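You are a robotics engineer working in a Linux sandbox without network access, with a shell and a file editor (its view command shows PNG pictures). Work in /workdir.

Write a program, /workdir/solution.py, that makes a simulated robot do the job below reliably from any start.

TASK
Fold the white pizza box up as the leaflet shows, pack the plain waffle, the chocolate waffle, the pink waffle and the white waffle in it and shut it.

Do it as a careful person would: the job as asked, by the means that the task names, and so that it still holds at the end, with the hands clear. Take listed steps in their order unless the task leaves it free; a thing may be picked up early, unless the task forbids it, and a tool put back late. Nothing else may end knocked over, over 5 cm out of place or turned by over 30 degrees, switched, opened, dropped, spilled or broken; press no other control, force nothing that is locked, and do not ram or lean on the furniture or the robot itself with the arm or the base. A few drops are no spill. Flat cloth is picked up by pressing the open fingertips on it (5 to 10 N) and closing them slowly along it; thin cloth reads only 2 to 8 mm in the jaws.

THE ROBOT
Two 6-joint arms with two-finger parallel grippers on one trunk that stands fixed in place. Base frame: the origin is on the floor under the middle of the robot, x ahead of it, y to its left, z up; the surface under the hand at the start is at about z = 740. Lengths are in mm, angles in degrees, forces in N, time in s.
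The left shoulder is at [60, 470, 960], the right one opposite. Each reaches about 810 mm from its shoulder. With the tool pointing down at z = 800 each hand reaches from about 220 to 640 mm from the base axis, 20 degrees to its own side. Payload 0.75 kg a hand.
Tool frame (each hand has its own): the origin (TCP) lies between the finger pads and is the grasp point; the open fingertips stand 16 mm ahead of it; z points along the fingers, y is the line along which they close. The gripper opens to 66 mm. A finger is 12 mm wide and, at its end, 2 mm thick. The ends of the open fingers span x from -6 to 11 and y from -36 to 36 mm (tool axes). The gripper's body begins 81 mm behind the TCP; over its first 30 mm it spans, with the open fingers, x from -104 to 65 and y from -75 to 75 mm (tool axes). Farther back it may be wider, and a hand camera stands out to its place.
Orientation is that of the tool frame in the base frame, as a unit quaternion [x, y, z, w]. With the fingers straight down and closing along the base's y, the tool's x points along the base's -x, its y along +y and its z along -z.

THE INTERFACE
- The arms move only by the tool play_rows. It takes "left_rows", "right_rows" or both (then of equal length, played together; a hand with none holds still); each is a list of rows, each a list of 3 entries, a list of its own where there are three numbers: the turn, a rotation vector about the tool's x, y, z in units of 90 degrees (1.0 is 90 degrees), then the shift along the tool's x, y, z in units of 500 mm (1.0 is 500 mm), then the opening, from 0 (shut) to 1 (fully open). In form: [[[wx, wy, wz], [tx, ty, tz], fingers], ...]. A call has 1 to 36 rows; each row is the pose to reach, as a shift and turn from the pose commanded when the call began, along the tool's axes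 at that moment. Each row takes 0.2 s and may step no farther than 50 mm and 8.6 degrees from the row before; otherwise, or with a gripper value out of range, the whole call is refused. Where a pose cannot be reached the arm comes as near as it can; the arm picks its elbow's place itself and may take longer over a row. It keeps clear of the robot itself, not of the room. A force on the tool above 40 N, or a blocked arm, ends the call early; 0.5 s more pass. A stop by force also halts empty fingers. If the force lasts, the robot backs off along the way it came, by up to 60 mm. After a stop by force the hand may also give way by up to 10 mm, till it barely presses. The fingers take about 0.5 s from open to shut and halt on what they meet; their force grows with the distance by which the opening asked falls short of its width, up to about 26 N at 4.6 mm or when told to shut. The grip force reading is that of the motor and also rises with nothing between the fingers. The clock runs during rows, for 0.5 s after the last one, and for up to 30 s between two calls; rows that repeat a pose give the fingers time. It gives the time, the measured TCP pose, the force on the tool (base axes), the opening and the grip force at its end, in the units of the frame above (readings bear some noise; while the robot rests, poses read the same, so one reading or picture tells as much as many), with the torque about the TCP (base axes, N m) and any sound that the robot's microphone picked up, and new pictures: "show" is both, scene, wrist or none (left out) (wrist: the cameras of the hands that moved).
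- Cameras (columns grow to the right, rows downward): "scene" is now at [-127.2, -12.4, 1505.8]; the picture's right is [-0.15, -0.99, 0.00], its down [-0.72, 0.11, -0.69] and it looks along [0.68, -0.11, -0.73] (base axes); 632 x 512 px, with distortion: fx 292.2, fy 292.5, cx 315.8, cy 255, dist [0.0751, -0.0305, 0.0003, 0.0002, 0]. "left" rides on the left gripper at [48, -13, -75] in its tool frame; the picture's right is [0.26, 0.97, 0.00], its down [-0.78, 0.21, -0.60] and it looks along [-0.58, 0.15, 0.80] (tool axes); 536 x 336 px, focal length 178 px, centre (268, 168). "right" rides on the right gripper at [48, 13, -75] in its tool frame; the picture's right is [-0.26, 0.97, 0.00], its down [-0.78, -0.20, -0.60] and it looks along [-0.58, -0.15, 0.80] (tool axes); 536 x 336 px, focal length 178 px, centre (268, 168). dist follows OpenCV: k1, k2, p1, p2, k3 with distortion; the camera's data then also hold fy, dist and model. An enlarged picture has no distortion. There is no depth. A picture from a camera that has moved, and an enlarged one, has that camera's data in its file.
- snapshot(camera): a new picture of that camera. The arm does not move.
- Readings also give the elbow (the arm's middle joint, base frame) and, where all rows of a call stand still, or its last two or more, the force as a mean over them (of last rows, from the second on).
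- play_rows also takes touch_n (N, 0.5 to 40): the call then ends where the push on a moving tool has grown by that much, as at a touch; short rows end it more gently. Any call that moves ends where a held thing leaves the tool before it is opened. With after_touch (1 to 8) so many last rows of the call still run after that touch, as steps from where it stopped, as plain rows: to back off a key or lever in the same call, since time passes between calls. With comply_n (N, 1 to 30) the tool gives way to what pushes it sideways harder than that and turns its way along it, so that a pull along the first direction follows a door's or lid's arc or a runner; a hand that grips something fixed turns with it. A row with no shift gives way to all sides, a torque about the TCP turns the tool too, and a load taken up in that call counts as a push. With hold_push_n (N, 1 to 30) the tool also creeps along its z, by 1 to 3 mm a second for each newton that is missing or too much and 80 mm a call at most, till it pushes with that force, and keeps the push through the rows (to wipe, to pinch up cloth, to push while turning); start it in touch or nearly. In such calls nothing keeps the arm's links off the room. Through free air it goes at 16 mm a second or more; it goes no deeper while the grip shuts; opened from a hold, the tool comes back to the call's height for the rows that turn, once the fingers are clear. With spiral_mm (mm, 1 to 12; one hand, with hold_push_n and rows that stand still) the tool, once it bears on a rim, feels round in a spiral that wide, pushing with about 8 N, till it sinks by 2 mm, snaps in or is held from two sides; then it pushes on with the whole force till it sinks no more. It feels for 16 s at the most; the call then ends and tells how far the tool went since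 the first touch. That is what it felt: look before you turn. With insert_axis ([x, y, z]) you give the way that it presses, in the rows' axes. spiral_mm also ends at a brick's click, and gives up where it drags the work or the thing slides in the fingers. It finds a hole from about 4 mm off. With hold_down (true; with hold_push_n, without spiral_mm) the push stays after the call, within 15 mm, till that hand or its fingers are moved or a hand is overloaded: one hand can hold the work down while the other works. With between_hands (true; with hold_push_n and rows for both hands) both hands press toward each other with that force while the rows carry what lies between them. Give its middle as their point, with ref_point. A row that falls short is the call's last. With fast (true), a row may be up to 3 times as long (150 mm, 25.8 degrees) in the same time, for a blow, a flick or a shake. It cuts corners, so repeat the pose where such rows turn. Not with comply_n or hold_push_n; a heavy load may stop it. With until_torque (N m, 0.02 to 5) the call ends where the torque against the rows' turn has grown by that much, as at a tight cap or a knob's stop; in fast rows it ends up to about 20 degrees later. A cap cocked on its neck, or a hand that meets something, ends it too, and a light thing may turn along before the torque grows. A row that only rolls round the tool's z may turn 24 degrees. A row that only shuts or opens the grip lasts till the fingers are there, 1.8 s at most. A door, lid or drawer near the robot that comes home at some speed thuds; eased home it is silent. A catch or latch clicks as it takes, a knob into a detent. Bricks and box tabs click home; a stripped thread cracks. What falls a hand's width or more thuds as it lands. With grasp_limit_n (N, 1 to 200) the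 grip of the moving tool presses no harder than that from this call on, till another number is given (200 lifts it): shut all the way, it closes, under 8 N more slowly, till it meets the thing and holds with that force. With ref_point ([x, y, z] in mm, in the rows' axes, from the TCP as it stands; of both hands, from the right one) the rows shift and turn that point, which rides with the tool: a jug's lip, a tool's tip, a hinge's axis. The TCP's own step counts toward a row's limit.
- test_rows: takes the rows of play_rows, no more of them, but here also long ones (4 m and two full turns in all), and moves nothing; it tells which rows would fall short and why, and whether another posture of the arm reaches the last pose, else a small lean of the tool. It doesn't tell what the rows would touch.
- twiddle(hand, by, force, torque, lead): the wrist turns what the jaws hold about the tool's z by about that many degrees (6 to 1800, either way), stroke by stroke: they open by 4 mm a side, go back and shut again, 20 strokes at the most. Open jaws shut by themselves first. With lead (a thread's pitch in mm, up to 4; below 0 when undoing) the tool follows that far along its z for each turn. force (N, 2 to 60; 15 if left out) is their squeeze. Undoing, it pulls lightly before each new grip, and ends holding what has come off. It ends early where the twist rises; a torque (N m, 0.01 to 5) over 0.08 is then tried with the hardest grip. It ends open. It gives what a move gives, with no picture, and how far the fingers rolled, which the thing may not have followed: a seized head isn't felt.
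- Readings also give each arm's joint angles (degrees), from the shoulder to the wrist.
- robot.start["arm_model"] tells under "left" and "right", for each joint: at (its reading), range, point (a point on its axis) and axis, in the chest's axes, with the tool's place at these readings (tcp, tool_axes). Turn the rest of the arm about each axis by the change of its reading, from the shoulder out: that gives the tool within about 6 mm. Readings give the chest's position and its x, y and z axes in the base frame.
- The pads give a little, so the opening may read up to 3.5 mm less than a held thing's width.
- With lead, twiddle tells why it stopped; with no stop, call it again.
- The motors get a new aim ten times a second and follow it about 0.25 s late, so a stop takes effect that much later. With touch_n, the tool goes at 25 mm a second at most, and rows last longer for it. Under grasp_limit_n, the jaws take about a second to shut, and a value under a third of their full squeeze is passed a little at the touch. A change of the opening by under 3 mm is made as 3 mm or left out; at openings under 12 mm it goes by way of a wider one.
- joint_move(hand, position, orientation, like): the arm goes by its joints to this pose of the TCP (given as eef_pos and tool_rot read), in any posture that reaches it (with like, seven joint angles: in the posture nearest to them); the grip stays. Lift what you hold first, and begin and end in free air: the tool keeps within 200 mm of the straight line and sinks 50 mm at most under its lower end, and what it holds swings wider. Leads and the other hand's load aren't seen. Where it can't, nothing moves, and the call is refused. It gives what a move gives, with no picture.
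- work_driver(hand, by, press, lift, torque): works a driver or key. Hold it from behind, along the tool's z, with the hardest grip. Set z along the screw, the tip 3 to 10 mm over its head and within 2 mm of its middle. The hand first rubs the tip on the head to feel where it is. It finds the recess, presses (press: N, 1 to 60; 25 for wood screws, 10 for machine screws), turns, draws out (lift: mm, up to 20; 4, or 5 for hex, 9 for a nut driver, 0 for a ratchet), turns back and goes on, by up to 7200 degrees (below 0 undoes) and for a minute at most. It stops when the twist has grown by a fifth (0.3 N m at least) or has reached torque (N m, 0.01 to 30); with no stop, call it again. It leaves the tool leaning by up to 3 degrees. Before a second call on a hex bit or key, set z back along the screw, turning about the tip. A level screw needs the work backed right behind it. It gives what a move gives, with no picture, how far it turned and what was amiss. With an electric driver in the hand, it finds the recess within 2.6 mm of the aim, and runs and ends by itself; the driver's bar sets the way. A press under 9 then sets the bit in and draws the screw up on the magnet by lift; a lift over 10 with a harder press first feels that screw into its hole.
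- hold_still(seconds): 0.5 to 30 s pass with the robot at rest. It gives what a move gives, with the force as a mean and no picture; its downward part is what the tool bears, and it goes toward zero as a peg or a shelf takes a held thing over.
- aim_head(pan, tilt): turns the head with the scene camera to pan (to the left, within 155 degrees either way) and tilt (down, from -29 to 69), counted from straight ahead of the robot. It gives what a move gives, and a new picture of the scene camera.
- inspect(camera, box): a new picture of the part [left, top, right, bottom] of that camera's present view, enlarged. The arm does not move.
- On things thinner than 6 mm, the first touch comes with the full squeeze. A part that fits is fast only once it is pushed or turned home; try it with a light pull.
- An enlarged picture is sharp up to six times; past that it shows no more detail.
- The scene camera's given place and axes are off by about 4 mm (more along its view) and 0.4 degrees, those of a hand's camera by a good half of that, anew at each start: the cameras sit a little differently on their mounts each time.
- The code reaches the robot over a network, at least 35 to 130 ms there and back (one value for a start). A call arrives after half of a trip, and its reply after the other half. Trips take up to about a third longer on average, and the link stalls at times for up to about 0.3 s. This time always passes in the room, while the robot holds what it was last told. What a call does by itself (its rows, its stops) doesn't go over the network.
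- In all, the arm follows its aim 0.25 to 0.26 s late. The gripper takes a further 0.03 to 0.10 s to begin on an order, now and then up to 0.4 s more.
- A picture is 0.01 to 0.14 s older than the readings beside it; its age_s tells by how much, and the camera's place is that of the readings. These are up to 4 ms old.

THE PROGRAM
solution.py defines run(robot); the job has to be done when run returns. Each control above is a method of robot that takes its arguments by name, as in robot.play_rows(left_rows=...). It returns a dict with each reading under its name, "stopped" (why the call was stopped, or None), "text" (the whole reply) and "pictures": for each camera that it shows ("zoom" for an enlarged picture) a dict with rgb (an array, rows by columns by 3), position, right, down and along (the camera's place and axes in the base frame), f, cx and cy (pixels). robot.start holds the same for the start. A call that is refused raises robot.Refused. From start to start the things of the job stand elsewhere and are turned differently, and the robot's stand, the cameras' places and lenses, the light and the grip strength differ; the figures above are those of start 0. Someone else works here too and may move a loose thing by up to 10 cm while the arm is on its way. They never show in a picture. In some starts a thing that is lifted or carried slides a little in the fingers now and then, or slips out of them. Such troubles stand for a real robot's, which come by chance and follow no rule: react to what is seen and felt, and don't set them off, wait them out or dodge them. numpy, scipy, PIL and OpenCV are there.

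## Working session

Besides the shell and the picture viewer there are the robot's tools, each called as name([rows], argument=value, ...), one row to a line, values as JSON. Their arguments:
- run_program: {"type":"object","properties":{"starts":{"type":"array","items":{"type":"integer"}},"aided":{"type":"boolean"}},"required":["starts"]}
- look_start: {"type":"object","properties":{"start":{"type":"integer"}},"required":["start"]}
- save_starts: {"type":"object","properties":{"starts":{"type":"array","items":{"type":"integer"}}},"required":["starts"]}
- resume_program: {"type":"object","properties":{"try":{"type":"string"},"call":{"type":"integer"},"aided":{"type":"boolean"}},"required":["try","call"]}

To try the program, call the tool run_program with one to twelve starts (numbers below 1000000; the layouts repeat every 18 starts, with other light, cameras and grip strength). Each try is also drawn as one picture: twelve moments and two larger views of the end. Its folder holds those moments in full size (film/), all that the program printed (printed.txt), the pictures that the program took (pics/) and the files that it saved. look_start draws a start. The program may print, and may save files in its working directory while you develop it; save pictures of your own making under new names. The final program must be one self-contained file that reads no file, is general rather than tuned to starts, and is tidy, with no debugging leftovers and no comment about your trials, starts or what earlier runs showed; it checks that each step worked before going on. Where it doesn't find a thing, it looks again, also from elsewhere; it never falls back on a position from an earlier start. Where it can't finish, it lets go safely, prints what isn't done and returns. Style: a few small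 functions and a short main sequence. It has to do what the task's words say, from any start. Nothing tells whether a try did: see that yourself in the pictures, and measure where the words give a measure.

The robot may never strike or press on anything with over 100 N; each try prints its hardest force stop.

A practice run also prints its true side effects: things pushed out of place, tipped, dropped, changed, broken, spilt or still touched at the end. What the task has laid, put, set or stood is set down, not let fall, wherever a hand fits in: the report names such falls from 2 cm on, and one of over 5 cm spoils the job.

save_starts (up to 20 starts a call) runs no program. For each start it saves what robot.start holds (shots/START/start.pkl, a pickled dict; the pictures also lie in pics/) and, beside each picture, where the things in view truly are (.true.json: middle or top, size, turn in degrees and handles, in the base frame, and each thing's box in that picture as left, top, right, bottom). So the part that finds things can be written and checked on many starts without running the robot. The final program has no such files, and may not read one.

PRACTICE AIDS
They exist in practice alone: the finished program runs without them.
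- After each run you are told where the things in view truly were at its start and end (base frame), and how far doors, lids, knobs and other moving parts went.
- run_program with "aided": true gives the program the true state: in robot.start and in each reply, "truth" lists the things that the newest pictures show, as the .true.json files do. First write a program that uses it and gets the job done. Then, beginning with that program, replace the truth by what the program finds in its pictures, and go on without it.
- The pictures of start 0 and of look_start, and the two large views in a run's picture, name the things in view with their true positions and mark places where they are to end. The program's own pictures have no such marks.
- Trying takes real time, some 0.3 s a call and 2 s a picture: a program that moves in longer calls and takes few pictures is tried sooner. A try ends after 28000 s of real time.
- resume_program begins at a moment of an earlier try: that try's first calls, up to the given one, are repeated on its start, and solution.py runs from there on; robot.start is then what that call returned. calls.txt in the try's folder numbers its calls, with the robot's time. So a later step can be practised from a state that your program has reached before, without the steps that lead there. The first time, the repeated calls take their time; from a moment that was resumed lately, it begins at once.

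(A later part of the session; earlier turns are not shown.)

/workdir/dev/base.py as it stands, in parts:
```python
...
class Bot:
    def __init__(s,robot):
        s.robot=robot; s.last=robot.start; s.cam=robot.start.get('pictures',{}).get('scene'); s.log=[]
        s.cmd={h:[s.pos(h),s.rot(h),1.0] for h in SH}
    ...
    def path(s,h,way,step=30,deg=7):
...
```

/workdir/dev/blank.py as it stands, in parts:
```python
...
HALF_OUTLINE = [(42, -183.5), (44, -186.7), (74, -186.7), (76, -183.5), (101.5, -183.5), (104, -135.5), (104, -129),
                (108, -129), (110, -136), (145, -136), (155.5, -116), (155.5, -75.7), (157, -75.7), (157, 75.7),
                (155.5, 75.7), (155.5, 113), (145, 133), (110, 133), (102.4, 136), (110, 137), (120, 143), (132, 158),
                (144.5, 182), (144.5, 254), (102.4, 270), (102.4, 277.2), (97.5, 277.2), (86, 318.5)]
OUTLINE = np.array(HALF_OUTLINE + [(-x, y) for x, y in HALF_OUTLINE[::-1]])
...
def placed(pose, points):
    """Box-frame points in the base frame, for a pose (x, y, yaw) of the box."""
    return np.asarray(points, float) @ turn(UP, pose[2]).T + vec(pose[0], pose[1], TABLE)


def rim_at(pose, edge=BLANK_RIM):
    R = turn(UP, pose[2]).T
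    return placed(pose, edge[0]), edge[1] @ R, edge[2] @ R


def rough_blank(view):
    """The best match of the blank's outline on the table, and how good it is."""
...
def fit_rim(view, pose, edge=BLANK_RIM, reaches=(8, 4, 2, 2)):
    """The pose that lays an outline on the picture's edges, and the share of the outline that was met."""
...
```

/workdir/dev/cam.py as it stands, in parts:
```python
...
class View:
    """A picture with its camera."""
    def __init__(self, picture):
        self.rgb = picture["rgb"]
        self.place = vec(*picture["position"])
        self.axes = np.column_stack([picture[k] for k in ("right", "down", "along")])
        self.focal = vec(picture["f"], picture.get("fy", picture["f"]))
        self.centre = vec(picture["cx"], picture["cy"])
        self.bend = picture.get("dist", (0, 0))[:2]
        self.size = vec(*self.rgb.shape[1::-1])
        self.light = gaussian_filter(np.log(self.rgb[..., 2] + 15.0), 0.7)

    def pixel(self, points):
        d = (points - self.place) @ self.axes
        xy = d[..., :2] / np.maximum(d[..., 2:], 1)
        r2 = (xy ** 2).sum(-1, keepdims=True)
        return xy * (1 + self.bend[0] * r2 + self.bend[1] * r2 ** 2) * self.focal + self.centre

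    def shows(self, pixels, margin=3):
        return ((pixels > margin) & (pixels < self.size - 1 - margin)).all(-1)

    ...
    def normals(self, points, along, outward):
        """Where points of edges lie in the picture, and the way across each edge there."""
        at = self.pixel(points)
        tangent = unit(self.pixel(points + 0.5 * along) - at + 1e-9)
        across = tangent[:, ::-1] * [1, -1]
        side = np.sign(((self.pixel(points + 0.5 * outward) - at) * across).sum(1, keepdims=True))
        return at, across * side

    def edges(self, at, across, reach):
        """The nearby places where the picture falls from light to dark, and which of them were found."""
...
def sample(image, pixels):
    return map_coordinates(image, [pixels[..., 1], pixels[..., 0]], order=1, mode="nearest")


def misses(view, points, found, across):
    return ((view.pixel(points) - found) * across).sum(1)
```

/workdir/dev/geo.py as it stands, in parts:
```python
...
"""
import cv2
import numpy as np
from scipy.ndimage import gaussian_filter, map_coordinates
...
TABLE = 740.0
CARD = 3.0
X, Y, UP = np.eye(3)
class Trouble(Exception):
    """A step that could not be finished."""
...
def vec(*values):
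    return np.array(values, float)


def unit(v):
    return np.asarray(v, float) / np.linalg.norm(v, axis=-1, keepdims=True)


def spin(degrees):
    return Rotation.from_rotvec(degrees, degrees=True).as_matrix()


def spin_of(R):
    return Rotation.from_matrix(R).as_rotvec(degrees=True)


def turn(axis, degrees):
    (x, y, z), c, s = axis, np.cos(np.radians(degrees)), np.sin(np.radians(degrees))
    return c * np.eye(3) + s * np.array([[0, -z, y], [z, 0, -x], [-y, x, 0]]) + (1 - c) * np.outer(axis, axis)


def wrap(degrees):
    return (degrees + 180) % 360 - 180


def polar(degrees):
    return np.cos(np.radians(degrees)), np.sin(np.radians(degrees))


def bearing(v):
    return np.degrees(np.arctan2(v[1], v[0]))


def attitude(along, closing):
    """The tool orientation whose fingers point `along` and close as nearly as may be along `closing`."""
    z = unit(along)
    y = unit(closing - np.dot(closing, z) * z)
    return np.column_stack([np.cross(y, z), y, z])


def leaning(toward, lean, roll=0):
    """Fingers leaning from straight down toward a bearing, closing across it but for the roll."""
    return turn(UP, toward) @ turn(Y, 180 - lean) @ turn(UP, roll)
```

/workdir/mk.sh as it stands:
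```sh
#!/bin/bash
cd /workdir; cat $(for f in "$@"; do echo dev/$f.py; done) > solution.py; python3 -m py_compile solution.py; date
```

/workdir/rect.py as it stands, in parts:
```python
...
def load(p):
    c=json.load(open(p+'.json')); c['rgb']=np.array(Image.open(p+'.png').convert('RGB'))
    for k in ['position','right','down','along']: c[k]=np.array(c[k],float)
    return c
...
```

View /tmp/a.png

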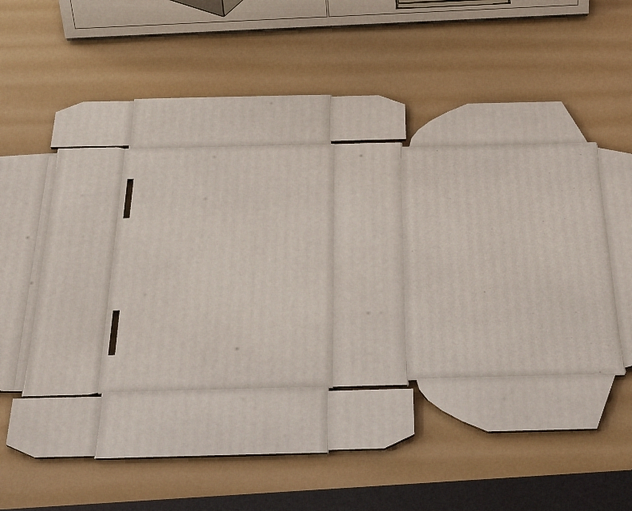

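```bash
cd /workdir && cat > dev/arm.py <<'E'


# ---------------------------------------------------------------- the arms

FLANGE = np.array([[0, 0, 1.0], [0, 1, 0], [-1, 0, 0]])
OPEN = 66.0
TIP = 16.0


class Arm:
    """One arm. Its motors' joint angles give the true pose once `error` is known."""

    def __init__(self, name, start):
        self.name = name
        self.side = 1 if name == "right" else -1
        self.shoulder = vec(60, -470 * self.side, 960)
        self.error = np.zeros(18)    # joint offsets; shift and tilt of the shoulder; shift and turn of the camera
        self.read(start)
        self.told = self.motor_pose(self.q)
        self.aim = (*self.pose(), self.width)
        camera, (p, R) = View(start["pictures"][name]), self.told
        self.mount = R.T @ (camera.place - p), R.T @ camera.axes

    def read(self, reply):
        get = lambda key: reply[f"{self.name}_{key}"]
        angles = np.delete(get("joint angles"), 2)
        q = self.motor_joints(vec(*get("eef_pos")), Rotation.from_quat(get("tool_rot")).as_matrix(), angles)
        self.q = angles if q is None else q
        self.force, self.width = vec(*get("ft_force")), get("gripper_width")

    def motor_pose(self, q):
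        upper = turn(UP, self.side * q[0]) @ turn(Y, q[1])
        fore = upper @ turn(Y, q[2] - 90)
        R = fore @ turn(X, self.side * q[3]) @ turn(Y, q[4]) @ turn(X, self.side * q[5]) @ FLANGE
        return self.shoulder + upper @ vec(60, 0, 300) + 300 * fore[:, 0] + 200 * R[:, 2], R

    def motor_joints(self, p, R, like):
        wrist = p - 200 * R[:, 2] - self.shoulder
        span, upper, fore = np.linalg.norm(wrist), np.hypot(60, 300), 300
        if span > upper + fore - 1:
            return None
        rise = bearing((np.hypot(*wrist[:2]), wrist[2]))
        corner = lambda a, b: np.degrees(np.arccos((a * a + span * span - b * b) / (2 * a * span)))
        lift, pitch = bearing((60, 300)) - rise - corner(upper, fore), corner(fore, upper) - rise
        M = (turn(UP, bearing(wrist)) @ turn(Y, pitch)).T @ R @ FLANGE.T
        bend = np.degrees(np.arccos(np.clip(M[0, 0], -1, 1)))
        twist, roll = self.side * bearing((-M[2, 0], M[1, 0])), self.side * bearing((M[0, 2], M[0, 1]))
        arm = self.side * bearing(wrist), lift, pitch + 90 - lift
        both = vec(*arm, twist, bend, roll), vec(*arm, wrap(twist + 180), -bend, wrap(roll + 180))
        return min(both, key=lambda q: np.abs(q - like)[3:5].sum())

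    def pose(self, q=None, error=None):
        """The true pose of the tool at these motor angles."""
        e = self.error if error is None else error
        p, R = self.motor_pose((self.q if q is None else q) + e[:6])
        tilt = spin(e[9:12])
        return self.shoulder + e[6:9] + tilt @ (p - self.shoulder), tilt @ R

    def joints(self, p, R, like=vec(0, 0, 90, 0, 60, 0)):
        """The motor angles for a true pose, or None where the arm cannot take it."""
        back = spin(self.error[9:12]).T
        q = self.motor_joints(self.shoulder + back @ (p - self.shoulder - self.error[6:9]), back @ R, like)
        if q is None or q[1] > 68 or q[2] < 20 or q[4] > 122 or np.abs(q[[3, 5]]).max() > 168:
            return None
        return q - self.error[:6]

    def camera(self, view, q=None, error=None):
        """A picture of the hand's camera, seen from where that camera truly is."""
        e = self.error if error is None else error
        p, R = self.pose(q, e)
        return view.seen_from(p + R @ (self.mount[0] + e[12:15]), R @ self.mount[1] @ spin(e[15:]))

    def yielding(self, q):
        """How far each joint sags under the arm's weight, and the play that its friction leaves."""
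        fore = turn(Y, q[1] + q[2] - 90)
        hand = 1.025 * (fore @ turn(X, q[3]) @ turn(Y, q[4]))[0, 0]
        elbow = 4.25 * fore[0, 0] + hand
        shoulder = elbow + 7.0 * np.sin(np.radians(q[1] + 11.3))
        return (vec(0, 0.125 * shoulder + 0.042, 0.251 * elbow - 0.572, 0, 0.11 * hand, 0),
                vec(0.122, 0.261 + 0.066 * shoulder, 0.729 - 0.082 * elbow, 0.17, 0.19, 0.156))

    def rows(self, steps):
        """Rows that lead the tool through true poses, each asked beyond the joints' sag and play."""
        (p0, R0), q = self.told, self.q
        sag, play = self.yielding(q)
        asked = self.motor_joints(p0, R0, q)
        lead = np.clip((asked + sag - q) / play, -1, 1) if asked is not None else 0
        rows = []
        for p, R, width in steps:
            before, q = q, self.joints(p, R, q)
            if q is None:
                raise Trouble(f"the {self.name} arm cannot reach {p.round()}")
            sag, play = self.yielding(q)
            lead = np.clip(lead + (q - before) / 0.12, -1, 1)
            p1, R1 = self.motor_pose(q - sag + lead * play)
            rows.append([(spin_of(R0.T @ R1) / 90).tolist(), (R0.T @ (p1 - p0) / 500).tolist(), width / OPEN])
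        return rows, (p1, R1)

    def steps(self, *waypoints, pace=25):
        """Waypoints (place, orientation, opening; None keeps it) cut into steps of `pace` mm at the most."""
        steps, last = [], self.aim
        for waypoint in waypoints:
            goal = [old if new is None else new for old, new in zip(last, (*waypoint, None, None))]
            swing = spin_of(last[1].T @ goal[1])
            count = int(max(np.linalg.norm(goal[0] - last[0]) / pace, np.linalg.norm(swing) / min(5, pace)) + 0.999)
            for t in np.arange(1, max(count, 1) + 1) / max(count, 1):
                steps.append((last[0] + t * (goal[0] - last[0]), last[1] @ spin(t * swing),
                              float(last[2] + t * (goal[2] - last[2]))))
            last = goal
        return steps


class Rig:
    """The robot with its two arms and its head."""

    def __init__(self, robot):
        self.robot = robot
        self.arms = self.left, self.right = Arm("left", robot.start), Arm("right", robot.start)
        self.scene = View(robot.start["pictures"]["scene"])
        self.head_error = np.zeros(6)
        self.reply = robot.start

    def call(self, control, **arguments):
        self.reply = getattr(self.robot, control)(**arguments)
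        for arm in self.arms:
            arm.read(self.reply)
        return self.reply

    def jump(self, arm, p, R):
        """Goes through free air by the joints."""
        q = arm.joints(p, R)
        if q is None:
            raise Trouble(f"the {arm.name} arm cannot reach {p.round()}")
        told = arm.motor_pose(q - arm.yielding(q)[0])
        self.call("joint_move", hand=arm.name, position=told[0].tolist(),
                  orientation=Rotation.from_matrix(told[1]).as_quat().tolist(), like=np.insert(q, 2, 0).tolist())
        arm.told, arm.aim = told, (p, R, arm.aim[2])

    def play(self, paths, **options):
        """Plays steps of one arm or both; gives why they were stopped, or None."""
        length = max(map(len, paths.values()))
        for first in range(0, length, 36):
            parts = {arm: (path + path[-1:] * length)[first:min(first + 36, length)] for arm, path in paths.items()}
            plans = {arm: arm.rows(part) for arm, part in parts.items()}
            stopped = self.call("play_rows", **{arm.name + "_rows": plan[0] for arm, plan in plans.items()},
                                **options)["stopped"]
            for arm, part in parts.items():
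                arm.told = arm.motor_pose(arm.q) if stopped else plans[arm][1]
                arm.aim = (*arm.pose(), part[-1][2]) if stopped else part[-1]
            if stopped:
                return stopped

    def move(self, arm, *waypoints, pace=25, **options):
        return self.play({arm: arm.steps(*waypoints, pace=pace)}, **options)

    def glance(self, arm):
        return arm.camera(View(self.call("snapshot", camera=arm.name)["pictures"][arm.name]))

    def zoom(self, points, margin=8):
        """An enlarged scene picture that holds these points."""
        pixels = self.scene.pixel(np.asarray(points))
        box = np.r_[np.maximum(pixels.min(0) - margin, 0), np.minimum(pixels.max(0) + margin, self.scene.size)]
        view = View(self.call("inspect", camera="scene", box=[int(v) for v in box])["pictures"]["zoom"])
        return view.nudged(self.head_error)
E
cat > dev/calib.py <<'E'


# ---------------------------------------------------------------- measuring the robot against the blank

SIGHTS = [(-110, 120, 10, 0, 0), (110, 110, 25, 20, 45), (0, 150, 15, -30, -50),
          (-60, 100, 30, 35, -80), (70, 100, 25, -35, 80), (20, 130, 5, 0, 20)]
LIKELY_ERROR = np.r_[[3.0] * 6, [8.0] * 3, [0.4] * 3, [2.5] * 3, [0.3] * 3]


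def park(rig, arm):
    rig.jump(arm, vec(290, -400 * arm.side, 1010), leaning(15 * arm.side, 10))


def fingers_in(view):
    """Where the dark fingers hide the picture of a hand's camera."""
    dark = (cv2.GaussianBlur(view.rgb, (0, 0), 1).max(2) < 0.42 * np.percentile(view.rgb, 90)).astype(np.uint8)
    dark[:100] = 0
    return cv2.dilate(cv2.morphologyEx(dark, cv2.MORPH_OPEN, np.ones((7, 7))), np.ones((13, 13)))


def sighted_rim(view, pose, span):
    """The blank's edges as found by a camera that may be turned by `span` from its given axes."""
    edge, hidden = rim_at(pose), fingers_in(view)
    at, across = view.normals(*edge)
    near = view.shows(at, -20)
    rays = (edge[0][near] - view.place) @ view.axes
    grid = np.stack(np.meshgrid(*[np.arange(-span, span + 0.1)] * 3), -1).reshape(-1, 3)
    turned = rays @ spin(grid)
    at = turned[..., :2] / np.maximum(turned[..., 2:], 1) * view.focal + view.centre
    light = gaussian_filter(view.light, 1.3)
    drop = np.clip(sample(light, at - 2.5 * across[near]) - sample(light, at + 2.5 * across[near]), -0.3, 0.3)
    nudge = np.r_[0, 0, 0, view.axes @ grid[(drop * view.shows(at) * (sample(hidden, at) == 0)).sum(1).argmax()]]
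    for reach in (7, 4, 2.5, 2):
        at, across = view.nudged(nudge).normals(*edge)
        found, ok = view.edges(at, across, reach)
        ok &= sample(hidden, at) == 0
        seen = edge[0][ok], found[ok], across[ok]
        fit = least_squares(lambda n: np.r_[misses(view.nudged(n), *seen), n * ([0.03] * 3 + [0.1] * 3)], nudge,
                            loss="cauchy", f_scale=max(0.4, reach / 5))
        nudge = fit.x
    return seen, (np.abs(fit.fun) < 0.8).sum()


def fit_arm(arm, sights):
    """Sets the arm's error to what best explains its pictures; gives the share of edge points that agree."""
    def residuals(error):
        return np.concatenate([misses(arm.camera(view, q, error), *seen) for view, q, seen in sights]
                              + [0.5 * error / LIKELY_ERROR])
    for scale in (3, 0.5):
        fit = least_squares(residuals, arm.error, loss="cauchy", f_scale=scale, x_scale=LIKELY_ERROR)
        arm.error = fit.x
    return np.mean(np.abs(fit.fun) < 0.8)


def calibrate(rig, arm, pose):
    middle, sights = placed(pose, (0, 66, 0)), []
    for aside, height, lean, swing, roll in SIGHTS:
        p = vec(middle[0] - 70, middle[1] + aside - 40 * arm.side, TABLE + height)
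        R = leaning(bearing(p - arm.shoulder) + swing, lean, roll)
        while arm.joints(p, R) is None or arm.joints(p, R)[2] < 50:
            p[:2] += 20 * unit(arm.shoulder - p)[:2]
        rig.jump(arm, p, R)
        rig.call("hold_still", seconds=0.5)
        view = rig.glance(arm)
        seen, count = sighted_rim(view, pose, 7 if len(sights) < 2 else 3)
        if count > 60:
            sights.append((view, arm.q, seen))
            agreement = fit_arm(arm, sights)
            print('   sight', count, len(seen[0]), round(agreement, 2))
    park(rig, arm)
    return len(sights) >= 4 and agreement > 0.7


def survey(rig):
    """Finds the blank in the scene camera and corrects that camera by the blank's known size."""
    rig.scene = View(rig.call("aim_head", pan=0.0, tilt=55.0)["pictures"]["scene"])
    score, pose = rough_blank(rig.scene)
    pose, _ = fit_rim(rig.scene, pose, reaches=(3, 2))
    view = rig.zoom(rim_at(pose)[0])
    pose, share = fit_rim(view, pose)
    at, across = view.normals(*rim_at(pose))
    found, ok = view.edges(at, across, 3)
    fit = least_squares(lambda v: np.r_[misses(view.nudged(v[3:]), placed(v[:3], BLANK_RIM[0][ok]), found[ok], across[ok]),
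                                        v[3:] * ([0.25] * 3 + [3] * 3)], np.r_[pose, np.zeros(6)], loss="cauchy", f_scale=0.5)
    rig.head_error = fit.x[3:]
    print('survey', score, share, pose, fit.x, np.median(np.abs(fit.fun)))
    return fit.x[:3]
E
python3 - <<'E'
s=open('/workdir/dev/cam.py').read()
s=s.replace('''    def pixel(self, points):''','''    def seen_from(self, place, axes):
        other = copy.copy(self)
        other.place, other.axes = place, axes
        return other

    def nudged(self, by):
        return self.seen_from(self.place + by[:3], spin(by[3:]) @ self.axes)

    def pixel(self, points):''',1)
s=s.replace('self.bend = picture.get("dist", (0, 0))[:2]','self.bend = (0, 0) if picture.get("dist") is None else picture["dist"][:2]')
open('/workdir/dev/cam.py','w').write(s)
s=open('/workdir/dev/geo.py').read()
s=s.replace('import cv2\n','import copy\n\nimport cv2\n',1)
open('/workdir/dev/geo.py','w').write(s)
E
cat > dev/dbg.py <<'E'


import pickle
np.set_printoptions(precision=1, suppress=True, linewidth=200)
LOG = []
_call = Rig.call
def _logged(self, control, **a):
    r = _call(self, control, **a)
    LOG.append((control, {m.name: (m.q, m.error.copy(), m.aim) for m in self.arms}, r))
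    if r.get('stopped'): print('   STOP', len(LOG), r['stopped'])
    for line in r['text'].split('\n'):
        if any(w in line for w in ('sound', 'click', 'thud', 'reach', 'heard', 'microphone')): print('   TEXT', len(LOG), line[:200])
    return r
Rig.call = _logged
SHORT = {'right side': 'Rs', 'left side': 'Ls', 'right front ear': 'RFe', 'left front ear': 'LFe', 'right back ear': 'RBe', 'left back ear': 'LBe', 'front wall': 'fw', 'wall top': 'top', 'inner wall': 'iw', 'back wall': 'bw', 'lid': 'lid', 'right lid wing': 'Rw', 'left lid wing': 'Lw', 'lid flap': 'flap'}
def truth(rig, tag=''):
    T = {t['name'].replace('white pizza box', '').strip(): t for t in rig.reply.get('truth', []) if 'pizza' in t['name']}
    print('   TRUTH', tag, 't', rig.reply['t'], ' '.join(f"{SHORT.get(k, k)}={t['now']:.0f}" for k, t in T.items() if 'now' in t), [(t['centre'], t['yaw'], t['tilt']) for k, t in T.items() if k == ''])
    return T
def show(arm, tag='', pose=None):
    p, R = arm.pose()
    B = np.eye(3) if pose is None else turn(UP, pose[2])
    print(f"   {tag} #{len(LOG)} {arm.name} err", B.T @ (p - arm.aim[0]), 'rot', B.T @ spin_of(R @ arm.aim[1].T), 'F', B.T @ arm.force, 'w', arm.width, 'q', arm.q.round())
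def dump(rig, **extra):
    pickle.dump(LOG, open('log.pkl', 'wb'))
def save_state(rig, pose, name='state.pkl'):
    print('STATE at call', len(LOG))
    pickle.dump(dict(pose=pose, head=rig.head_error, scene=rig.scene, arms=[(a.error, a.told, a.aim, a.mount) for a in rig.arms]) if 0 else dict(pose=pose, head=rig.head_error, arms=[(a.error, a.told, a.aim, a.mount) for a in rig.arms]), open(name, 'wb'))
E
cat > dev/e4.py <<'E'


def run(robot):
    rig = Rig(robot)
    try:
        for arm in rig.arms:
            park(rig, arm)
        pose = survey(rig); truth(rig)
        for arm in rig.arms:
            print(calibrate(rig, arm, pose), arm.error)
        save_state(rig, pose)
        for arm in rig.arms:
            for xy, lean, roll in (((230, 250), 0, 0), ((420, 190), 15, 0), ((330, 100), 15, 90)) if arm is rig.left else (((300, -190), 0, 0), ((400, -60), 15, 0), ((330, 0), 15, 90)):
                p = vec(*xy, TABLE)
                d = turn(UP, -pose[2]) @ (p - placed(pose, (0, 0, 0)))
                on = cv2.pointPolygonTest(OUTLINE.astype(np.float32), (float(d[0]), float(d[1])), True)
                R = leaning(bearing(p - arm.shoulder), lean, roll)
                low = min((R @ vec(x, y, TIP))[2] for x in (-6, 6) for y in (-2, 2))
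                p[2] += CARD * (on > 0) - low
                rig.jump(arm, p + 60 * UP, R)
                rig.move(arm, (p + 8 * UP, R, 0), pace=10); show(arm, f'on {on:.0f}')
                out = []
                for h in np.arange(5, -5.1, -1):
                    rig.move(arm, (p + h * UP,))
                    out.append((h, arm.pose()[0][2] - p[2], arm.force[2]))
                print(np.array(out).T[1:])
                rig.glance(arm)
                rig.move(arm, (p + 60 * UP,))
            park(rig, arm)
    finally:
        dump(rig)
E
./mk.sh geo cam blank arm calib dbg e4
```

```text
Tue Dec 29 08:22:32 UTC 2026
```

run_program(starts=[16,4], aided=true)

```text
start 16: the program crashed; ended at 6 s after 4 calls; force stops 0; side effects: none; picture: runs/008_start16/film.png
truly, at the start (base frame, mm): white pizza box middle [408.0, 100.0, 741.0], turned 178.0 degrees; plain waffle middle [346.0, -306.0, 760.0], turned -92.0 degrees; white pizza box inside top [408.0, 98.0, 743.0], turned 178.0 degrees; chocolate waffle middle [430.0, -314.0, 760.0], turned -99.0 degrees; pink waffle middle [513.0, -322.0, 760.0], turned -93.0 degrees; white waffle middle [597.0, -330.0, 760.0], turned -97.0 degrees; power valve middle [350.0, -453.0, 792.0], turned -90.0 degrees; power valve middle [415.0, -453.0, 792.0], turned -90.0 degrees; power valve middle [480.0, -453.0, 792.0], turned -90.0 degrees; waffle board middle [472.0, -318.0, 745.0], turned -95.0 degrees; rectifier valve middle [415.0, -518.0, 792.0], turned -90.0 degrees; small valve middle [260.0, -445.0, 778.0], turned -90.0 degrees; white pizza box back wall middle [404.0, -4.0, 741.0], turned to -0.0 degrees (shut 90.0, open 0.0); white pizza box right back ear middle [273.0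, 2.0, 741.0], turned to 0.0 degrees (shut 90.0, open 0.0); white pizza box right side middle [277.0, 105.0, 741.0], turned to 0.0 degrees (shut 90.0, open 0.0); small valve middle [350.0, -518.0, 778.0], turned -90.0 degrees
truly, at the end (base frame, mm): white pizza box middle [408.0, 100.0, 741.0], turned 178.0 degrees; plain waffle middle [346.0, -306.0, 760.0], turned -92.0 degrees; white pizza box inside top [408.0, 98.0, 743.0], turned 178.0 degrees; chocolate waffle middle [430.0, -314.0, 760.0], turned -99.0 degrees; pink waffle middle [513.0, -322.0, 760.0], turned -93.0 degrees; white waffle middle [597.0, -330.0, 760.0], turned -97.0 degrees; power valve middle [350.0, -453.0, 792.0], turned -90.0 degrees; small valve middle [260.0, -445.0, 778.0], turned -90.0 degrees; small valve middle [260.0, -495.0, 778.0], turned -90.0 degrees; power valve middle [415.0, -453.0, 792.0], turned -90.0 degrees; wheel unit middle [282.0, 436.0, 769.0], turned -90.0 degrees; ball castor middle [282.0, 368.0, 753.0], turned -90.0 degrees; small valve middle [350.0, -518.0, 778.0], turned -90.0 degrees; wheel unit middle [282.0, 506.0, 769.0], turned -90.0 degrees; small valve middle [260.0, -545.0, 778.0], turned -90.0 degrees; rectifier valve middle [415.0, -518.0, 792.0], turned -90.0 degrees
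truly, parts that move: white pizza box back wall turns from 90 (shut) to 0 (open) degrees: -0 at the start, -0 to -0 on the way, -0 at the end; white pizza box right back ear turns from 90 (shut) to 0 (open) degrees: 0 at the start, 0 to 0 on the way, 0 at the end; white pizza box right side turns from 90 (shut) to 0 (open) degrees: 0 at the start, 0 to 0 on the way, 0 at the end
Traceback (most recent call last):
  File "solution.py", line 487, in run
    pose = survey(rig); truth(rig)
  File "solution.py", line 443, in survey
    view = rig.zoom(rim_at(pose)[0])
  File "solution.py", line 363, in zoom
    view = View(self.call("inspect", camera="scene", box=[int(v) for v in box])["pictures"]["zoom"])
                ~~~~~~~~~^^^^^^^^^^^^^^^^^^^^^^^^^^^^^^^^^^^^^^^^^^^^^^^^^^^^^^
  File "solution.py", line 459, in _logged
    r = _call(self, control, **a)
  File "solution.py", line 326, in call
    arm.read(self.reply)
    ~~~~~~~~^^^^^^^^^^^^
  File "solution.py", line 226, in read
    angles = np.delete(get("joint angles"), 2)
                       ~~~^^^^^^^^^^^^^^^^
  File "solution.py", line 225, in <lambda>
    get = lambda key: reply[f"{self.name}_{key}"]
                      ~~~~~^^^^^^^^^^^^^^^^^^^^^^
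KeyError: 'left_joint angles'

start 4: the program crashed; ended at 5 s after 4 calls; force stops 0; side effects: none; picture: runs/008_start4/film.png
truly, at the start (base frame, mm): white pizza box middle [395.0, 137.0, 741.0], turned 174.0 degrees; plain waffle middle [327.0, -293.0, 760.0], turned -86.0 degrees; white pizza box inside top [394.0, 135.0, 743.0], turned 174.0 degrees; chocolate waffle middle [411.0, -292.0, 760.0], turned -93.0 degrees; pink waffle middle [495.0, -290.0, 760.0], turned -87.0 degrees; white waffle middle [579.0, -289.0, 760.0], turned -91.0 degrees; white pizza box back wall middle [384.0, 33.0, 741.0], turned to -0.0 degrees (shut 90.0, open 0.0); white pizza box right back ear middle [254.0, 46.0, 741.0], turned to 0.0 degrees (shut 90.0, open 0.0); white pizza box right side middle [264.0, 150.0, 741.0], turned to 0.0 degrees (shut 90.0, open 0.0); power valve middle [400.0, -403.0, 792.0], turned -90.0 degrees; white pizza box lid flap middle [366.0, -160.0, 741.0], turned to 0.0 degrees (shut 90.0, open 0.0); small valve middle [310.0, -395.0, 778.0], turned -90.0 degrees; waffle board middle [453.0, -291.0, 745.0], turned -89.0 degrees; white pizza box lid middle [375.0, -65.0, 741.0], turned to 0.0 degrees (shut 90.0, open 0.0); power valve middle [465.0, -403.0, 792.0], turned -90.0 degrees; white pizza box right lid wing middle [254.0, -57.0, 741.0], turned to 0.0 degrees (shut 90.0, open 0.0)
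truly, at the end (base frame, mm): white pizza box middle [395.0, 137.0, 741.0], turned 174.0 degrees; plain waffle middle [327.0, -293.0, 760.0], turned -86.0 degrees; white pizza box inside top [394.0, 135.0, 743.0], turned 174.0 degrees; chocolate waffle middle [411.0, -292.0, 760.0], turned -93.0 degrees; pink waffle middle [495.0, -290.0, 760.0], turned -87.0 degrees; white waffle middle [579.0, -289.0, 760.0], turned -91.0 degrees; small valve middle [310.0, -395.0, 778.0], turned -90.0 degrees; small valve middle [310.0, -445.0, 778.0], turned -90.0 degrees; power valve middle [400.0, -403.0, 792.0], turned -90.0 degrees; small valve middle [310.0, -495.0, 778.0], turned -90.0 degrees; ball castor middle [332.0, 418.0, 753.0], turned -90.0 degrees; wheel unit middle [332.0, 486.0, 769.0], turned -90.0 degrees; small valve block middle [310.0, -445.0, 748.0], turned -90.0 degrees; small valve middle [400.0, -468.0, 778.0], turned -90.0 degrees; power valve middle [465.0, -403.0, 792.0], turned -90.0 degrees; rectifier valve middle [465.0, -468.0, 792.0], turned -90.0 degrees
truly, parts that move: white pizza box back wall turns from 90 (shut) to 0 (open) degrees: -0 at the start, -0 to -0 on the way, -0 at the end; white pizza box right back ear turns from 90 (shut) to 0 (open) degrees: 0 at the start, 0 to 0 on the way, 0 at the end; white pizza box right side turns from 90 (shut) to 0 (open) degrees: 0 at the start, 0 to 0 on the way, 0 at the end; white pizza box lid flap turns from 90 (shut) to 0 (open) degrees: 0 at the start, 0 to 0 on the way, 0 at the end; white pizza box lid turns from 90 (shut) to 0 (open) degrees: 0 at the start, 0 to 0 on the way, 0 at the end; white pizza box right lid wing turns from 90 (shut) to 0 (open) degrees: 0 at the start, 0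 to 0 on the way, 0 at the end; white pizza box right front ear turns from 90 (shut) to 0 (open) degrees: -0 at the start, -0 to -0 on the way, -0 at the end; white pizza box inner wall turns from 90 (shut) to 0 (open) degrees: -0 at the start, -0 to -0 on the way, -0 at the end
Traceback (most recent call last):
  File "solution.py", line 487, in run
    pose = survey(rig); truth(rig)
  File "solution.py", line 443, in survey
    view = rig.zoom(rim_at(pose)[0])
  File "solution.py", line 363, in zoom
    view = View(self.call("inspect", camera="scene", box=[int(v) for v in box])["pictures"]["zoom"])
                ~~~~~~~~~^^^^^^^^^^^^^^^^^^^^^^^^^^^^^^^^^^^^^^^^^^^^^^^^^^^^^^
  File "solution.py", line 459, in _logged
    r = _call(self, control, **a)
  File "solution.py", line 326, in call
    arm.read(self.reply)
    ~~~~~~~~^^^^^^^^^^^^
  File "solution.py", line 226, in read
    angles = np.delete(get("joint angles"), 2)
                       ~~~^^^^^^^^^^^^^^^^
  File "solution.py", line 225, in <lambda>
    get = lambda key: reply[f"{self.name}_{key}"]
                      ~~~~~^^^^^^^^^^^^^^^^^^^^^^
KeyError: 'left_joint angles'
```

```bash
cd /workdir && python3 - <<'E'
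s=open('/workdir/dev/arm.py').read()
s=s.replace('''        for arm in self.arms:
            arm.read(self.reply)
''','''        for arm in self.arms if "left_eef_pos" in self.reply else ():
            arm.read(self.reply)
''')
open('/workdir/dev/arm.py','w').write(s)
s=open('/workdir/dev/dbg.py').read()
s=s.replace("rig.reply['t']","rig.reply.get('t')").replace("r['text'].split","r.get('text','').split")
open('/workdir/dev/dbg.py','w').write(s)
E
./mk.sh geo cam blank arm calib dbg e4
```

```text
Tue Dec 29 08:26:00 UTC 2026
```

run_program(starts=[16], aided=true)

```text
start 16: the program ran to its end; ended at 149 s after 134 calls; force stops 0; side effects: none; picture: runs/009_start16/film.png
truly, at the start (base frame, mm): white pizza box middle [408.0, 100.0, 741.0], turned 178.0 degrees; plain waffle middle [346.0, -306.0, 760.0], turned -92.0 degrees; white pizza box inside top [408.0, 98.0, 743.0], turned 178.0 degrees; chocolate waffle middle [430.0, -314.0, 760.0], turned -99.0 degrees; pink waffle middle [513.0, -322.0, 760.0], turned -93.0 degrees; white waffle middle [597.0, -330.0, 760.0], turned -97.0 degrees; power valve middle [350.0, -453.0, 792.0], turned -90.0 degrees; power valve middle [415.0, -453.0, 792.0], turned -90.0 degrees; power valve middle [480.0, -453.0, 792.0], turned -90.0 degrees; waffle board middle [472.0, -318.0, 745.0], turned -95.0 degrees; rectifier valve middle [415.0, -518.0, 792.0], turned -90.0 degrees; small valve middle [260.0, -445.0, 778.0], turned -90.0 degrees; white pizza box back wall middle [404.0, -4.0, 741.0], turned to -0.0 degrees (shut 90.0, open 0.0); white pizza box right back ear middle [273.0, 2.0, 741.0], turned to 0.0 degrees (shut 90.0, open 0.0); white pizza box right side middle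 [277.0, 105.0, 741.0], turned to 0.0 degrees (shut 90.0, open 0.0); small valve middle [350.0, -518.0, 778.0], turned -90.0 degrees
truly, at the end (base frame, mm): white pizza box middle [410.0, 100.0, 742.0], turned 178.0 degrees; plain waffle middle [346.0, -306.0, 760.0], turned -92.0 degrees; white pizza box inside top [410.0, 99.0, 743.0], turned 178.0 degrees; chocolate waffle middle [430.0, -314.0, 760.0], turned -99.0 degrees; pink waffle middle [513.0, -322.0, 760.0], turned -93.0 degrees; white waffle middle [597.0, -330.0, 760.0], turned -97.0 degrees; power valve middle [350.0, -453.0, 792.0], turned -90.0 degrees; small valve middle [260.0, -445.0, 778.0], turned -90.0 degrees; wheel unit middle [282.0, 436.0, 769.0], turned -90.0 degrees; small valve middle [260.0, -495.0, 778.0], turned -90.0 degrees; power valve middle [415.0, -453.0, 792.0], turned -90.0 degrees; ball castor middle [282.0, 368.0, 753.0], turned -90.0 degrees; small valve middle [350.0, -518.0, 778.0], turned -90.0 degrees; wheel unit middle [282.0, 506.0, 769.0], turned -90.0 degrees; small valve middle [260.0, -545.0, 778.0], turned -90.0 degrees; rectifier valve middle [415.0, -518.0, 792.0], turned -90.0 degrees
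truly, parts that move: white pizza box back wall turns from 90 (shut) to 0 (open) degrees: -0 at the start, -0 to -0 on the way, -0 at the end; white pizza box right back ear turns from 90 (shut) to 0 (open) degrees: 0 at the start, 0 to 0 on the way, 0 at the end; white pizza box right side turns from 90 (shut) to 0 (open) degrees: 0 at the start, 0 to 0 on the way, 0 at the end; white pizza box right lid wing turns from 90 (shut) to 0 (open) degrees: 0 at the start, 0 to 0 on the way, 0 at the end; white pizza box lid turns from 90 (shut) to 0 (open) degrees: 0 at the start, 0 to 0 on the way, 0 at the end; white pizza box lid flap turns from 90 (shut) to 0 (open) degrees: 0 at the start, 0 to 0 on the way, 0 at the end; white pizza box left lid wing turns from 90 (shut) to 0 (open) degrees: 0 at the start, 0 to 0 on the way, 0 at the end; white pizza box left back ear turns from 90 (shut) to 0 (open) degrees: 0 at the start, 0 to 0 on the way, 0 at the end
survey 0.74145347 0.7513812154696132 [407.  100.7 177.6] [413.9 101.3 177.7   0.    0.   -3.7   0.   -0.5  -0. ] 0.16920972828092018
   TRUTH  t None  [([408.0, 100.0, 741.0], 178.0, 0)]
   sight 116 112 0.98
   sight 205 202 0.98
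   sight 198 199 0.98
   sight 181 180 0.97
   sight 137 135 0.96
   sight 191 189 0.93
True [-0.4  0.9  0.3  2.3 -3.9  0.  -5.1  3.1 -1.4 -0.6 -0.9  0.   1.8 -2.5 -4.5 -0.2  0.3  0.2]
   sight 150 163 0.91
   sight 150 147 0.94
   sight 165 160 0.95
   sight 114 121 0.93
   sight 175 172 0.94
   sight 146 143 0.94
True [ 0.8  0.7  0.3 -1.7 -1.  -3.1  4.7  2.2 -1.5  0.3 -0.8  0.  -3.9  1.3  1.5  0.   0.1  0. ]
STATE at call 42
   TEXT 44 left hand out of reach, approached as far as the arm can: row 1 (row 1: the arm would meet the robot's body; short by 4.0 mm and 0.0 degrees)
   on -42 #44 left err [-0.9  0.9 45.9] rot [-0.   0.1 -0. ] F [ 1.1 -0.5  2. ] w 55.1 q [ 52.   8. 134.  -2.  41.  -1.]
[[50.1 50.1 48.1 47.9 47.5 45.8 44.8 44.5 43.3 42.  41.2]
 [ 2.2  1.7  2.6  2.5  2.8  3.4  2.   3.   3.1  2.   3.2]]
   on 95 #59 left err [-1.8  1.4 -1. ] rot [0.4 0.2 0.1] F [ 0.3 -0.8  2.9] w 0.0 q [ 38.  32. 106.  -2.  31.   0.]
[[ 4.5  4.5  3.   1.6  0.5 -0.1 -0.1 -0.  -0.1 -0.2 -0.2]
 [ 3.   2.3  2.7  1.1  1.4  3.3  4.2  4.8  8.1 10.6 10.9]]
   on 73 #74 left err [-1.9  0.9 -1.9] rot [ 0.3  0.2 -0.3] F [ 0.  -0.5  2.1] w 0.0 q [ 54.  32. 106.  -1.  31. -92.]
[[ 4.7  4.2  2.6  2.3  0.7 -0.2 -1.4 -1.4 -1.5 -1.5 -1.7]
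 [ 2.3  2.3  2.7  1.1  2.   2.4  3.1  3.3  5.2  3.3 12.3]]
   on -9 #90 right err [-3.  -3.7 -2.1] rot [-0.5  0.1  0.2] F [-1.4 -0.6  1.9] w 0.0 q [ 49.  26. 118.   2.  38.   3.]
[[ 4.6  4.3  2.4  1.5  1.  -0.2 -1.2 -1.2 -1.2 -1.3 -1.3]
 [ 3.4  2.8  2.1  1.5  1.5  2.  10.9  8.3 12.  15.3 20.4]]
   on 99 #105 right err [-1.3 -1.5 -1.1] rot [-0.2  0.2  0. ] F [ 0.2 -1.3  1.6] w 0.0 q [50. 41. 88.  2. 38.  3.]
[[ 4.1  3.3  2.9  2.1  1.2 -0.1 -0.4 -0.5 -0.3 -0.5 -0.4]
 [ 2.1  2.6  1.5  2.4  2.1  1.7  4.8  5.   6.9 12.  10.8]]
   on 39 #120 right err [-0.7 -1.2 -1.3] rot [ 0.1  0.2 -0.1] F [0.8 0.2 1.7] w 0.0 q [60. 42. 85.  3. 39. 93.]
[[ 4.7  4.4  2.8  1.3  0.6  0.2 -1.8 -1.8 -2.1 -2.1 -2. ]
 [ 2.6  1.6  2.5  1.3  1.7  1.   3.1  3.5  8.7  7.5  6.7]]
```

```bash
cd /workdir
python3 - <<'E'
s=open('/workdir/dev/dbg.py').read()
s=s[:s.index('def save_state')]
s+='''def save_state(rig, pose, name='state.pkl', **extra):
    print('STATE', name, 'at call', len(LOG) + getattr(rig, 'calls_before', 0))
    pickle.dump(dict(pose=pose, head=rig.head_error, scene=rig.scene.__dict__, arms=[(a.error, a.told, a.aim, a.mount) for a in rig.arms], calls=len(LOG) + getattr(rig, 'calls_before', 0), extra=extra), open(name, 'wb'))
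def resume(robot, path):
    S = pickle.load(open('/workdir/runs/' + path, 'rb'))
    start = robot.start
    fake = pickle.load(open('/workdir/shots/16/start.pkl', 'rb'))
    class Fake: pass
    f = Fake(); f.start = fake
    rig = Rig(f); rig.robot = robot; rig.head_error = S['head']; rig.calls_before = S.get('calls', 42)
    if 'scene' in S: rig.scene.__dict__.update(S['scene'])
    else: rig.scene = View(pickle.load(open('/workdir/runs/' + path.replace('state', 'log'), 'rb'))[2][2]['pictures']['scene'])
    for a, s in zip(rig.arms, S['arms']):
        a.error, a.told, a.aim, a.mount = s
        if 'left_eef_pos' in start: a.read(start)
    if 'left_eef_pos' not in start: rig.call('hold_still', seconds=0.5)
    rig.extra = S.get('extra')
    return rig, S['pose']
def peek(rig, pose, tag='', at=(0, 0, 20), half=170):
    rig.zoom([placed(pose, np.add(at, (x, y, z))) for x in (-half, half) for y in (-half, half) for z in (0,)], 0)
    return truth(rig, tag)
def lowest(R, width):
    return min((R @ vec(x, y, TIP))[2] for x in (-5, 5) for y in (-width / 2 - 2, width / 2 + 2))
'''
open('/workdir/dev/dbg.py','w').write(s)
s=open('/workdir/dev/blank.py').read()
s=s.replace("(110, -136), (145, -136), (155.5, -116), (155.5, -75.7)","(110, -135.4), (145, -135.4), (155, -115.4), (155, -75.7)").replace("(155.5, 75.7), (155.5, 113)","(155, 75.7), (155, 113)").replace("(86, 318.5)","(86, 317.8)")
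open('/workdir/dev/blank.py','w').write(s)
E
cat > dev/e5.py <<'E'


def run(robot):
    rig, pose = resume(robot, '009_start16/state.pkl')
    L, Rt = rig.left, rig.right
    B = turn(UP, pose[2]); W = lambda *p: placed(pose, p)
    try:
        R = leaning(bearing(W(40, 50, 0) - Rt.shoulder) + 30, 30)
        p = W(40, 50, CARD) - lowest(R, 0) * UP - R[:, 2] * TIP * [1, 1, 0]
        rig.jump(Rt, p + 60 * UP, R)
        rig.move(Rt, (p + 8 * UP, R, 0), pace=12); rig.move(Rt, (p - 4 * UP,), pace=3); show(Rt, 'hold', pose)
        R = attitude(B @ vec(-0.12, 0.25, -1), B @ X)
        if R[1, 0] < 0: R = R @ turn(UP, 180)
        sgn = np.sign(R[:, 1] @ B[:, 0])
        pad = lambda X_, z: W(X_, -35, z) - R @ vec(0, sgn * 33, TIP)
        rig.jump(L, pad(162, 60), R); rig.move(L, (None, None, 66)); rig.move(L, (pad(162, 8),), pace=12)
        rig.move(L, (pad(162, 0.8),), pace=2); show(L, 'down', pose)
        rig.move(L, (pad(156, 0.8),), pace=2); show(L, 'in', pose); rig.glance(L); peek(rig, pose)
        r = 48.5
        for a in (5, 12, 25, 40, 55, 70):
            c, s = polar(a)
            rig.move(L, (pad(106.5 + r * c, 0.8 + r * s),), pace=3); show(L, f'a{a}', pose); peek(rig, pose)
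            if a == 25: rig.glance(L)
        for x in (115, 107):
            rig.move(L, (pad(x, 40),), pace=3); show(L, f'x{x}', pose); peek(rig, pose)
        rig.move(L, (pad(160, 45),), pace=8); peek(rig, pose, 'released')
        rig.call('hold_still', seconds=10); peek(rig, pose, 'later')
        for x, z in ((92, 36), (80, 30), (70, 22)):
            rig.move(L, (pad(160, z),), (pad(x, z),), pace=6); show(L, f'x{x}', pose); peek(rig, pose)
            rig.move(L, (pad(160, z),), pace=8); peek(rig, pose, 'released')
        rig.call('hold_still', seconds=20); peek(rig, pose, 'later')
    finally:
        dump(rig)
E
./mk.sh geo cam blank arm calib dbg e5
```

```text
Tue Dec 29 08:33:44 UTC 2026
```

resume_program(try="009_start16", call=42, aided=true)

```text
start 16: the program ran to its end; ended at 137 s after 45 calls; force stops 0; side effects: waffle box is still touched; picture: runs/010_start16/film.png
truly, at the start (base frame, mm): white pizza box middle [408.0, 100.0, 741.0], turned 178.0 degrees; plain waffle middle [346.0, -306.0, 760.0], turned -92.0 degrees; white pizza box inside top [408.0, 98.0, 743.0], turned 178.0 degrees; chocolate waffle middle [430.0, -314.0, 760.0], turned -99.0 degrees; pink waffle middle [513.0, -322.0, 760.0], turned -93.0 degrees; white waffle middle [597.0, -330.0, 760.0], turned -97.0 degrees; power valve middle [350.0, -453.0, 792.0], turned -90.0 degrees; power valve middle [415.0, -453.0, 792.0], turned -90.0 degrees; power valve middle [480.0, -453.0, 792.0], turned -90.0 degrees; waffle board middle [472.0, -318.0, 745.0], turned -95.0 degrees; rectifier valve middle [415.0, -518.0, 792.0], turned -90.0 degrees; small valve middle [260.0, -445.0, 778.0], turned -90.0 degrees; white pizza box back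 wall middle [404.0, -4.0, 741.0], turned to -0.0 degrees (shut 90.0, open 0.0); white pizza box right back ear middle [273.0, 2.0, 741.0], turned to 0.0 degrees (shut 90.0, open 0.0); white pizza box right side middle [277.0, 105.0, 741.0], turned to 0.0 degrees (shut 90.0, open 0.0); small valve middle [350.0, -518.0, 778.0], turned -90.0 degrees
truly, at the end (base frame, mm): white pizza box middle [422.0, 99.0, 741.0], turned 177.0 degrees; plain waffle middle [346.0, -306.0, 760.0], turned -92.0 degrees; chocolate waffle middle [430.0, -314.0, 760.0], turned -99.0 degrees; pink waffle middle [513.0, -322.0, 760.0], turned -93.0 degrees; white waffle middle [597.0, -330.0, 760.0], turned -97.0 degrees; white pizza box back wall middle [417.0, -6.0, 741.0], turned to 0.0 degrees (shut 90.0, open 0.0); white pizza box right side middle [290.0, 105.0, 742.0], turned to 0.0 degrees (shut 90.0, open 0.0); white pizza box right front ear middle [295.0, 210.0, 742.0], turned to 0.0 degrees (shut 90.0, open 0.0); white pizza box right back ear middle [286.0, 1.0, 742.0], turned to 0.0 degrees (shut 90.0, open 0.0); white pizza box lid middle [413.0, -104.0, 741.0], turned to -0.0 degrees (shut 90.0, open 0.0); white pizza box front wall middle [427.0, 203.0, 742.0], turned to -0.0 degrees (shut 90.0, open 0.0); white pizza box right lid wing middle [291.0, -102.0, 742.0], turned to 0.0 degrees (shut 90.0, open 0.0); white pizza box left back ear middle [549.0, -11.0, 742.0], turned to 0.0 degrees (shut 90.0, open 0.0); white pizza box wall top middle [428.0, 231.0, 742.0], turned to -0.0 degrees (shut 90.0, open 0.0); white pizza box left side middle [554.0, 92.0, 742.0], turned to 0.0 degrees (shut 90.0, open 0.0); white pizza box inner wall middle [429.0, 259.0, 742.0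], turned to -0.0 degrees (shut 90.0, open 0.0)
truly, parts that move: white pizza box back wall turns from 90 (shut) to 0 (open) degrees: -0 at the start, -0 to -0 on the way, 0 at the end; white pizza box right back ear turns from 90 (shut) to 0 (open) degrees: 0 at the start, 0 to 0 on the way, 0 at the end; white pizza box right side turns from 90 (shut) to 0 (open) degrees: 0 at the start, 0 to 0 on the way, 0 at the end; white pizza box right lid wing turns from 90 (shut) to 0 (open) degrees: 0 at the start, 0 to 0 on the way, 0 at the end; white pizza box lid turns from 90 (shut) to 0 (open) degrees: 0 at the start, 0 to 0 on the way, -0 at the end; white pizza box lid flap turns from 90 (shut) to 0 (open) degrees: 0 at the start, 0 to 0 on the way, 0 at the end; white pizza box left lid wing turns from 90 (shut) to 0 (open) degrees: 0 at the start, 0 to 0 on the way, 0 at the end; white pizza box left back ear turns from 90 (shut) to 0 (open) degrees: 0 at the start, 0 to 0 on the way, 0 at the end
.2 -0.2 -0.3] F [ 0.8 -1.3 -5.6] w 66.0 q [ 51.  22. 118.   9.  29. -50.]
   TRUTH  t None bw=0 Rs=0 RFe=0 RBe=0 fw=-0 lid=-0 top=-0 Rw=0 iw=-0 LBe=0 [([411.0, 103.0, 741.0], 177.0, 0)]
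   a55 #20 left err [ 1.7 -0.7 -0.4] rot [-0.2 -0.  -0.1] F [ 0.4 -0.9 -4.6] w 66.0 q [ 50.  21. 117.   8.  31. -50.]
   TRUTH  t None bw=0 Rs=0 RFe=0 RBe=0 fw=-0 lid=-0 top=-0 Rw=0 iw=-0 LBe=0 [([411.0, 103.0, 741.0], 177.0, 0)]
   a70 #22 left err [ 1.4 -1.  -1. ] rot [ 0.1  0.  -0.1] F [ 3.4 -2.9  1.5] w 66.0 q [ 49.  22. 115.   8.  33. -52.]
   TRUTH  t None bw=0 Rs=0 RFe=0 RBe=0 fw=-0 top=-0 lid=-0 iw=-0 Rw=0 LBe=0 [([411.0, 103.0, 741.0], 177.0, 0)]
   x115 #24 left err [ 0.9 -0.1 -0.4] rot [-0.2 -0.1 -0.1] F [ 3.8 -3.5  2.2] w 66.0 q [ 48.  23. 113.   8.  33. -53.]
   TRUTH  t None bw=0 Rs=0 RFe=0 RBe=0 fw=-0 top=-0 lid=-0 iw=-0 Rw=0 LBe=0 [([411.0, 104.0, 741.0], 177.0, 0)]
   x107 #26 left err [ 1.2 -0.1 -0.4] rot [-0.1  0.1  0. ] F [ 4.5 -2.9  1.4] w 66.0 q [ 47.  24. 112.   9.  33. -54.]
   TRUTH  t None bw=0 Rs=0 RFe=0 RBe=0 fw=-0 top=-0 lid=-0 iw=-0 Rw=0 LBe=0 [([411.0, 104.0, 741.0], 177.0, 0)]
   TRUTH released t None bw=0 Rs=0 RFe=0 RBe=0 lid=-0 fw=-0 Rw=0 top=-0 LBe=0 Ls=0 [([411.0, 104.0, 741.0], 177.0, 0)]
   TRUTH later t None bw=0 Rs=0 RFe=-0 RBe=0 lid=-0 fw=-0 Rw=0 top=-0 LBe=0 Ls=0 [([411.0, 104.0, 741.0], 177.0, 0)]
   x92 #32 left err [ 5.   2.9 -0.9] rot [-0.5  0.2 -1.7] F [ 6.8 -4.8  1.7] w 66.0 q [ 46.  26. 109.   9.  35. -56.]
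   TRUTH  t None bw=-0 Rs=0 RBe=0 RFe=0 fw=0 top=-0 lid=-0 iw=-0 Rw=0 LBe=0 [([413.0, 103.0, 741.0], 177.0, 0)]
   TRUTH released t None bw=0 Rs=0 RFe=0 RBe=0 lid=-0 fw=0 Rw=0 top=-0 LBe=0 Ls=0 [([413.0, 103.0, 741.0], 177.0, 0)]
   x80 #36 left err [ 7.9  4.2 -1.5] rot [-0.7  0.3 -3.1] F [ 8.  -4.   2.9] w 66.0 q [ 46.  28. 107.   9.  35. -59.]
   TRUTH  t None bw=-0 Rs=0 RBe=0 RFe=0 fw=0 top=-0 lid=-0 iw=-0 Rw=0 LBe=0 [([418.0, 100.0, 741.0], 177.0, 0)]
   TRUTH released t None bw=0 Rs=0 RFe=0 RBe=0 lid=-0 fw=0 Rw=0 top=-0 LBe=0 Ls=0 [([418.0, 100.0, 741.0], 177.0, 0)]
   x70 #40 left err [ 9.8  5.5 -1.2] rot [-0.7  0.4 -3.7] F [10.6 -5.3  3.6] w 66.0 q [ 45.  30. 106.  10.  35. -61.]
   TRUTH  t None bw=0 Rs=0 fw=0 RFe=0 RBe=0 top=-0 iw=-0 lid=-0 Rw=0 LBe=0 [([423.0, 97.0, 741.0], 177.0, 0)]
   TRUTH released t None Rs=0 bw=0 RFe=0 RBe=0 lid=-0 fw=0 Rw=0 LBe=0 top=-0 Ls=0 [([423.0, 98.0, 741.0], 177.0, 0)]
   TRUTH later t None bw=0 Rs=0 RFe=0 RBe=0 lid=-0 fw=-0 Rw=0 LBe=0 top=-0 Ls=0 [([422.0, 99.0, 741.0], 177.0, 0)]
```

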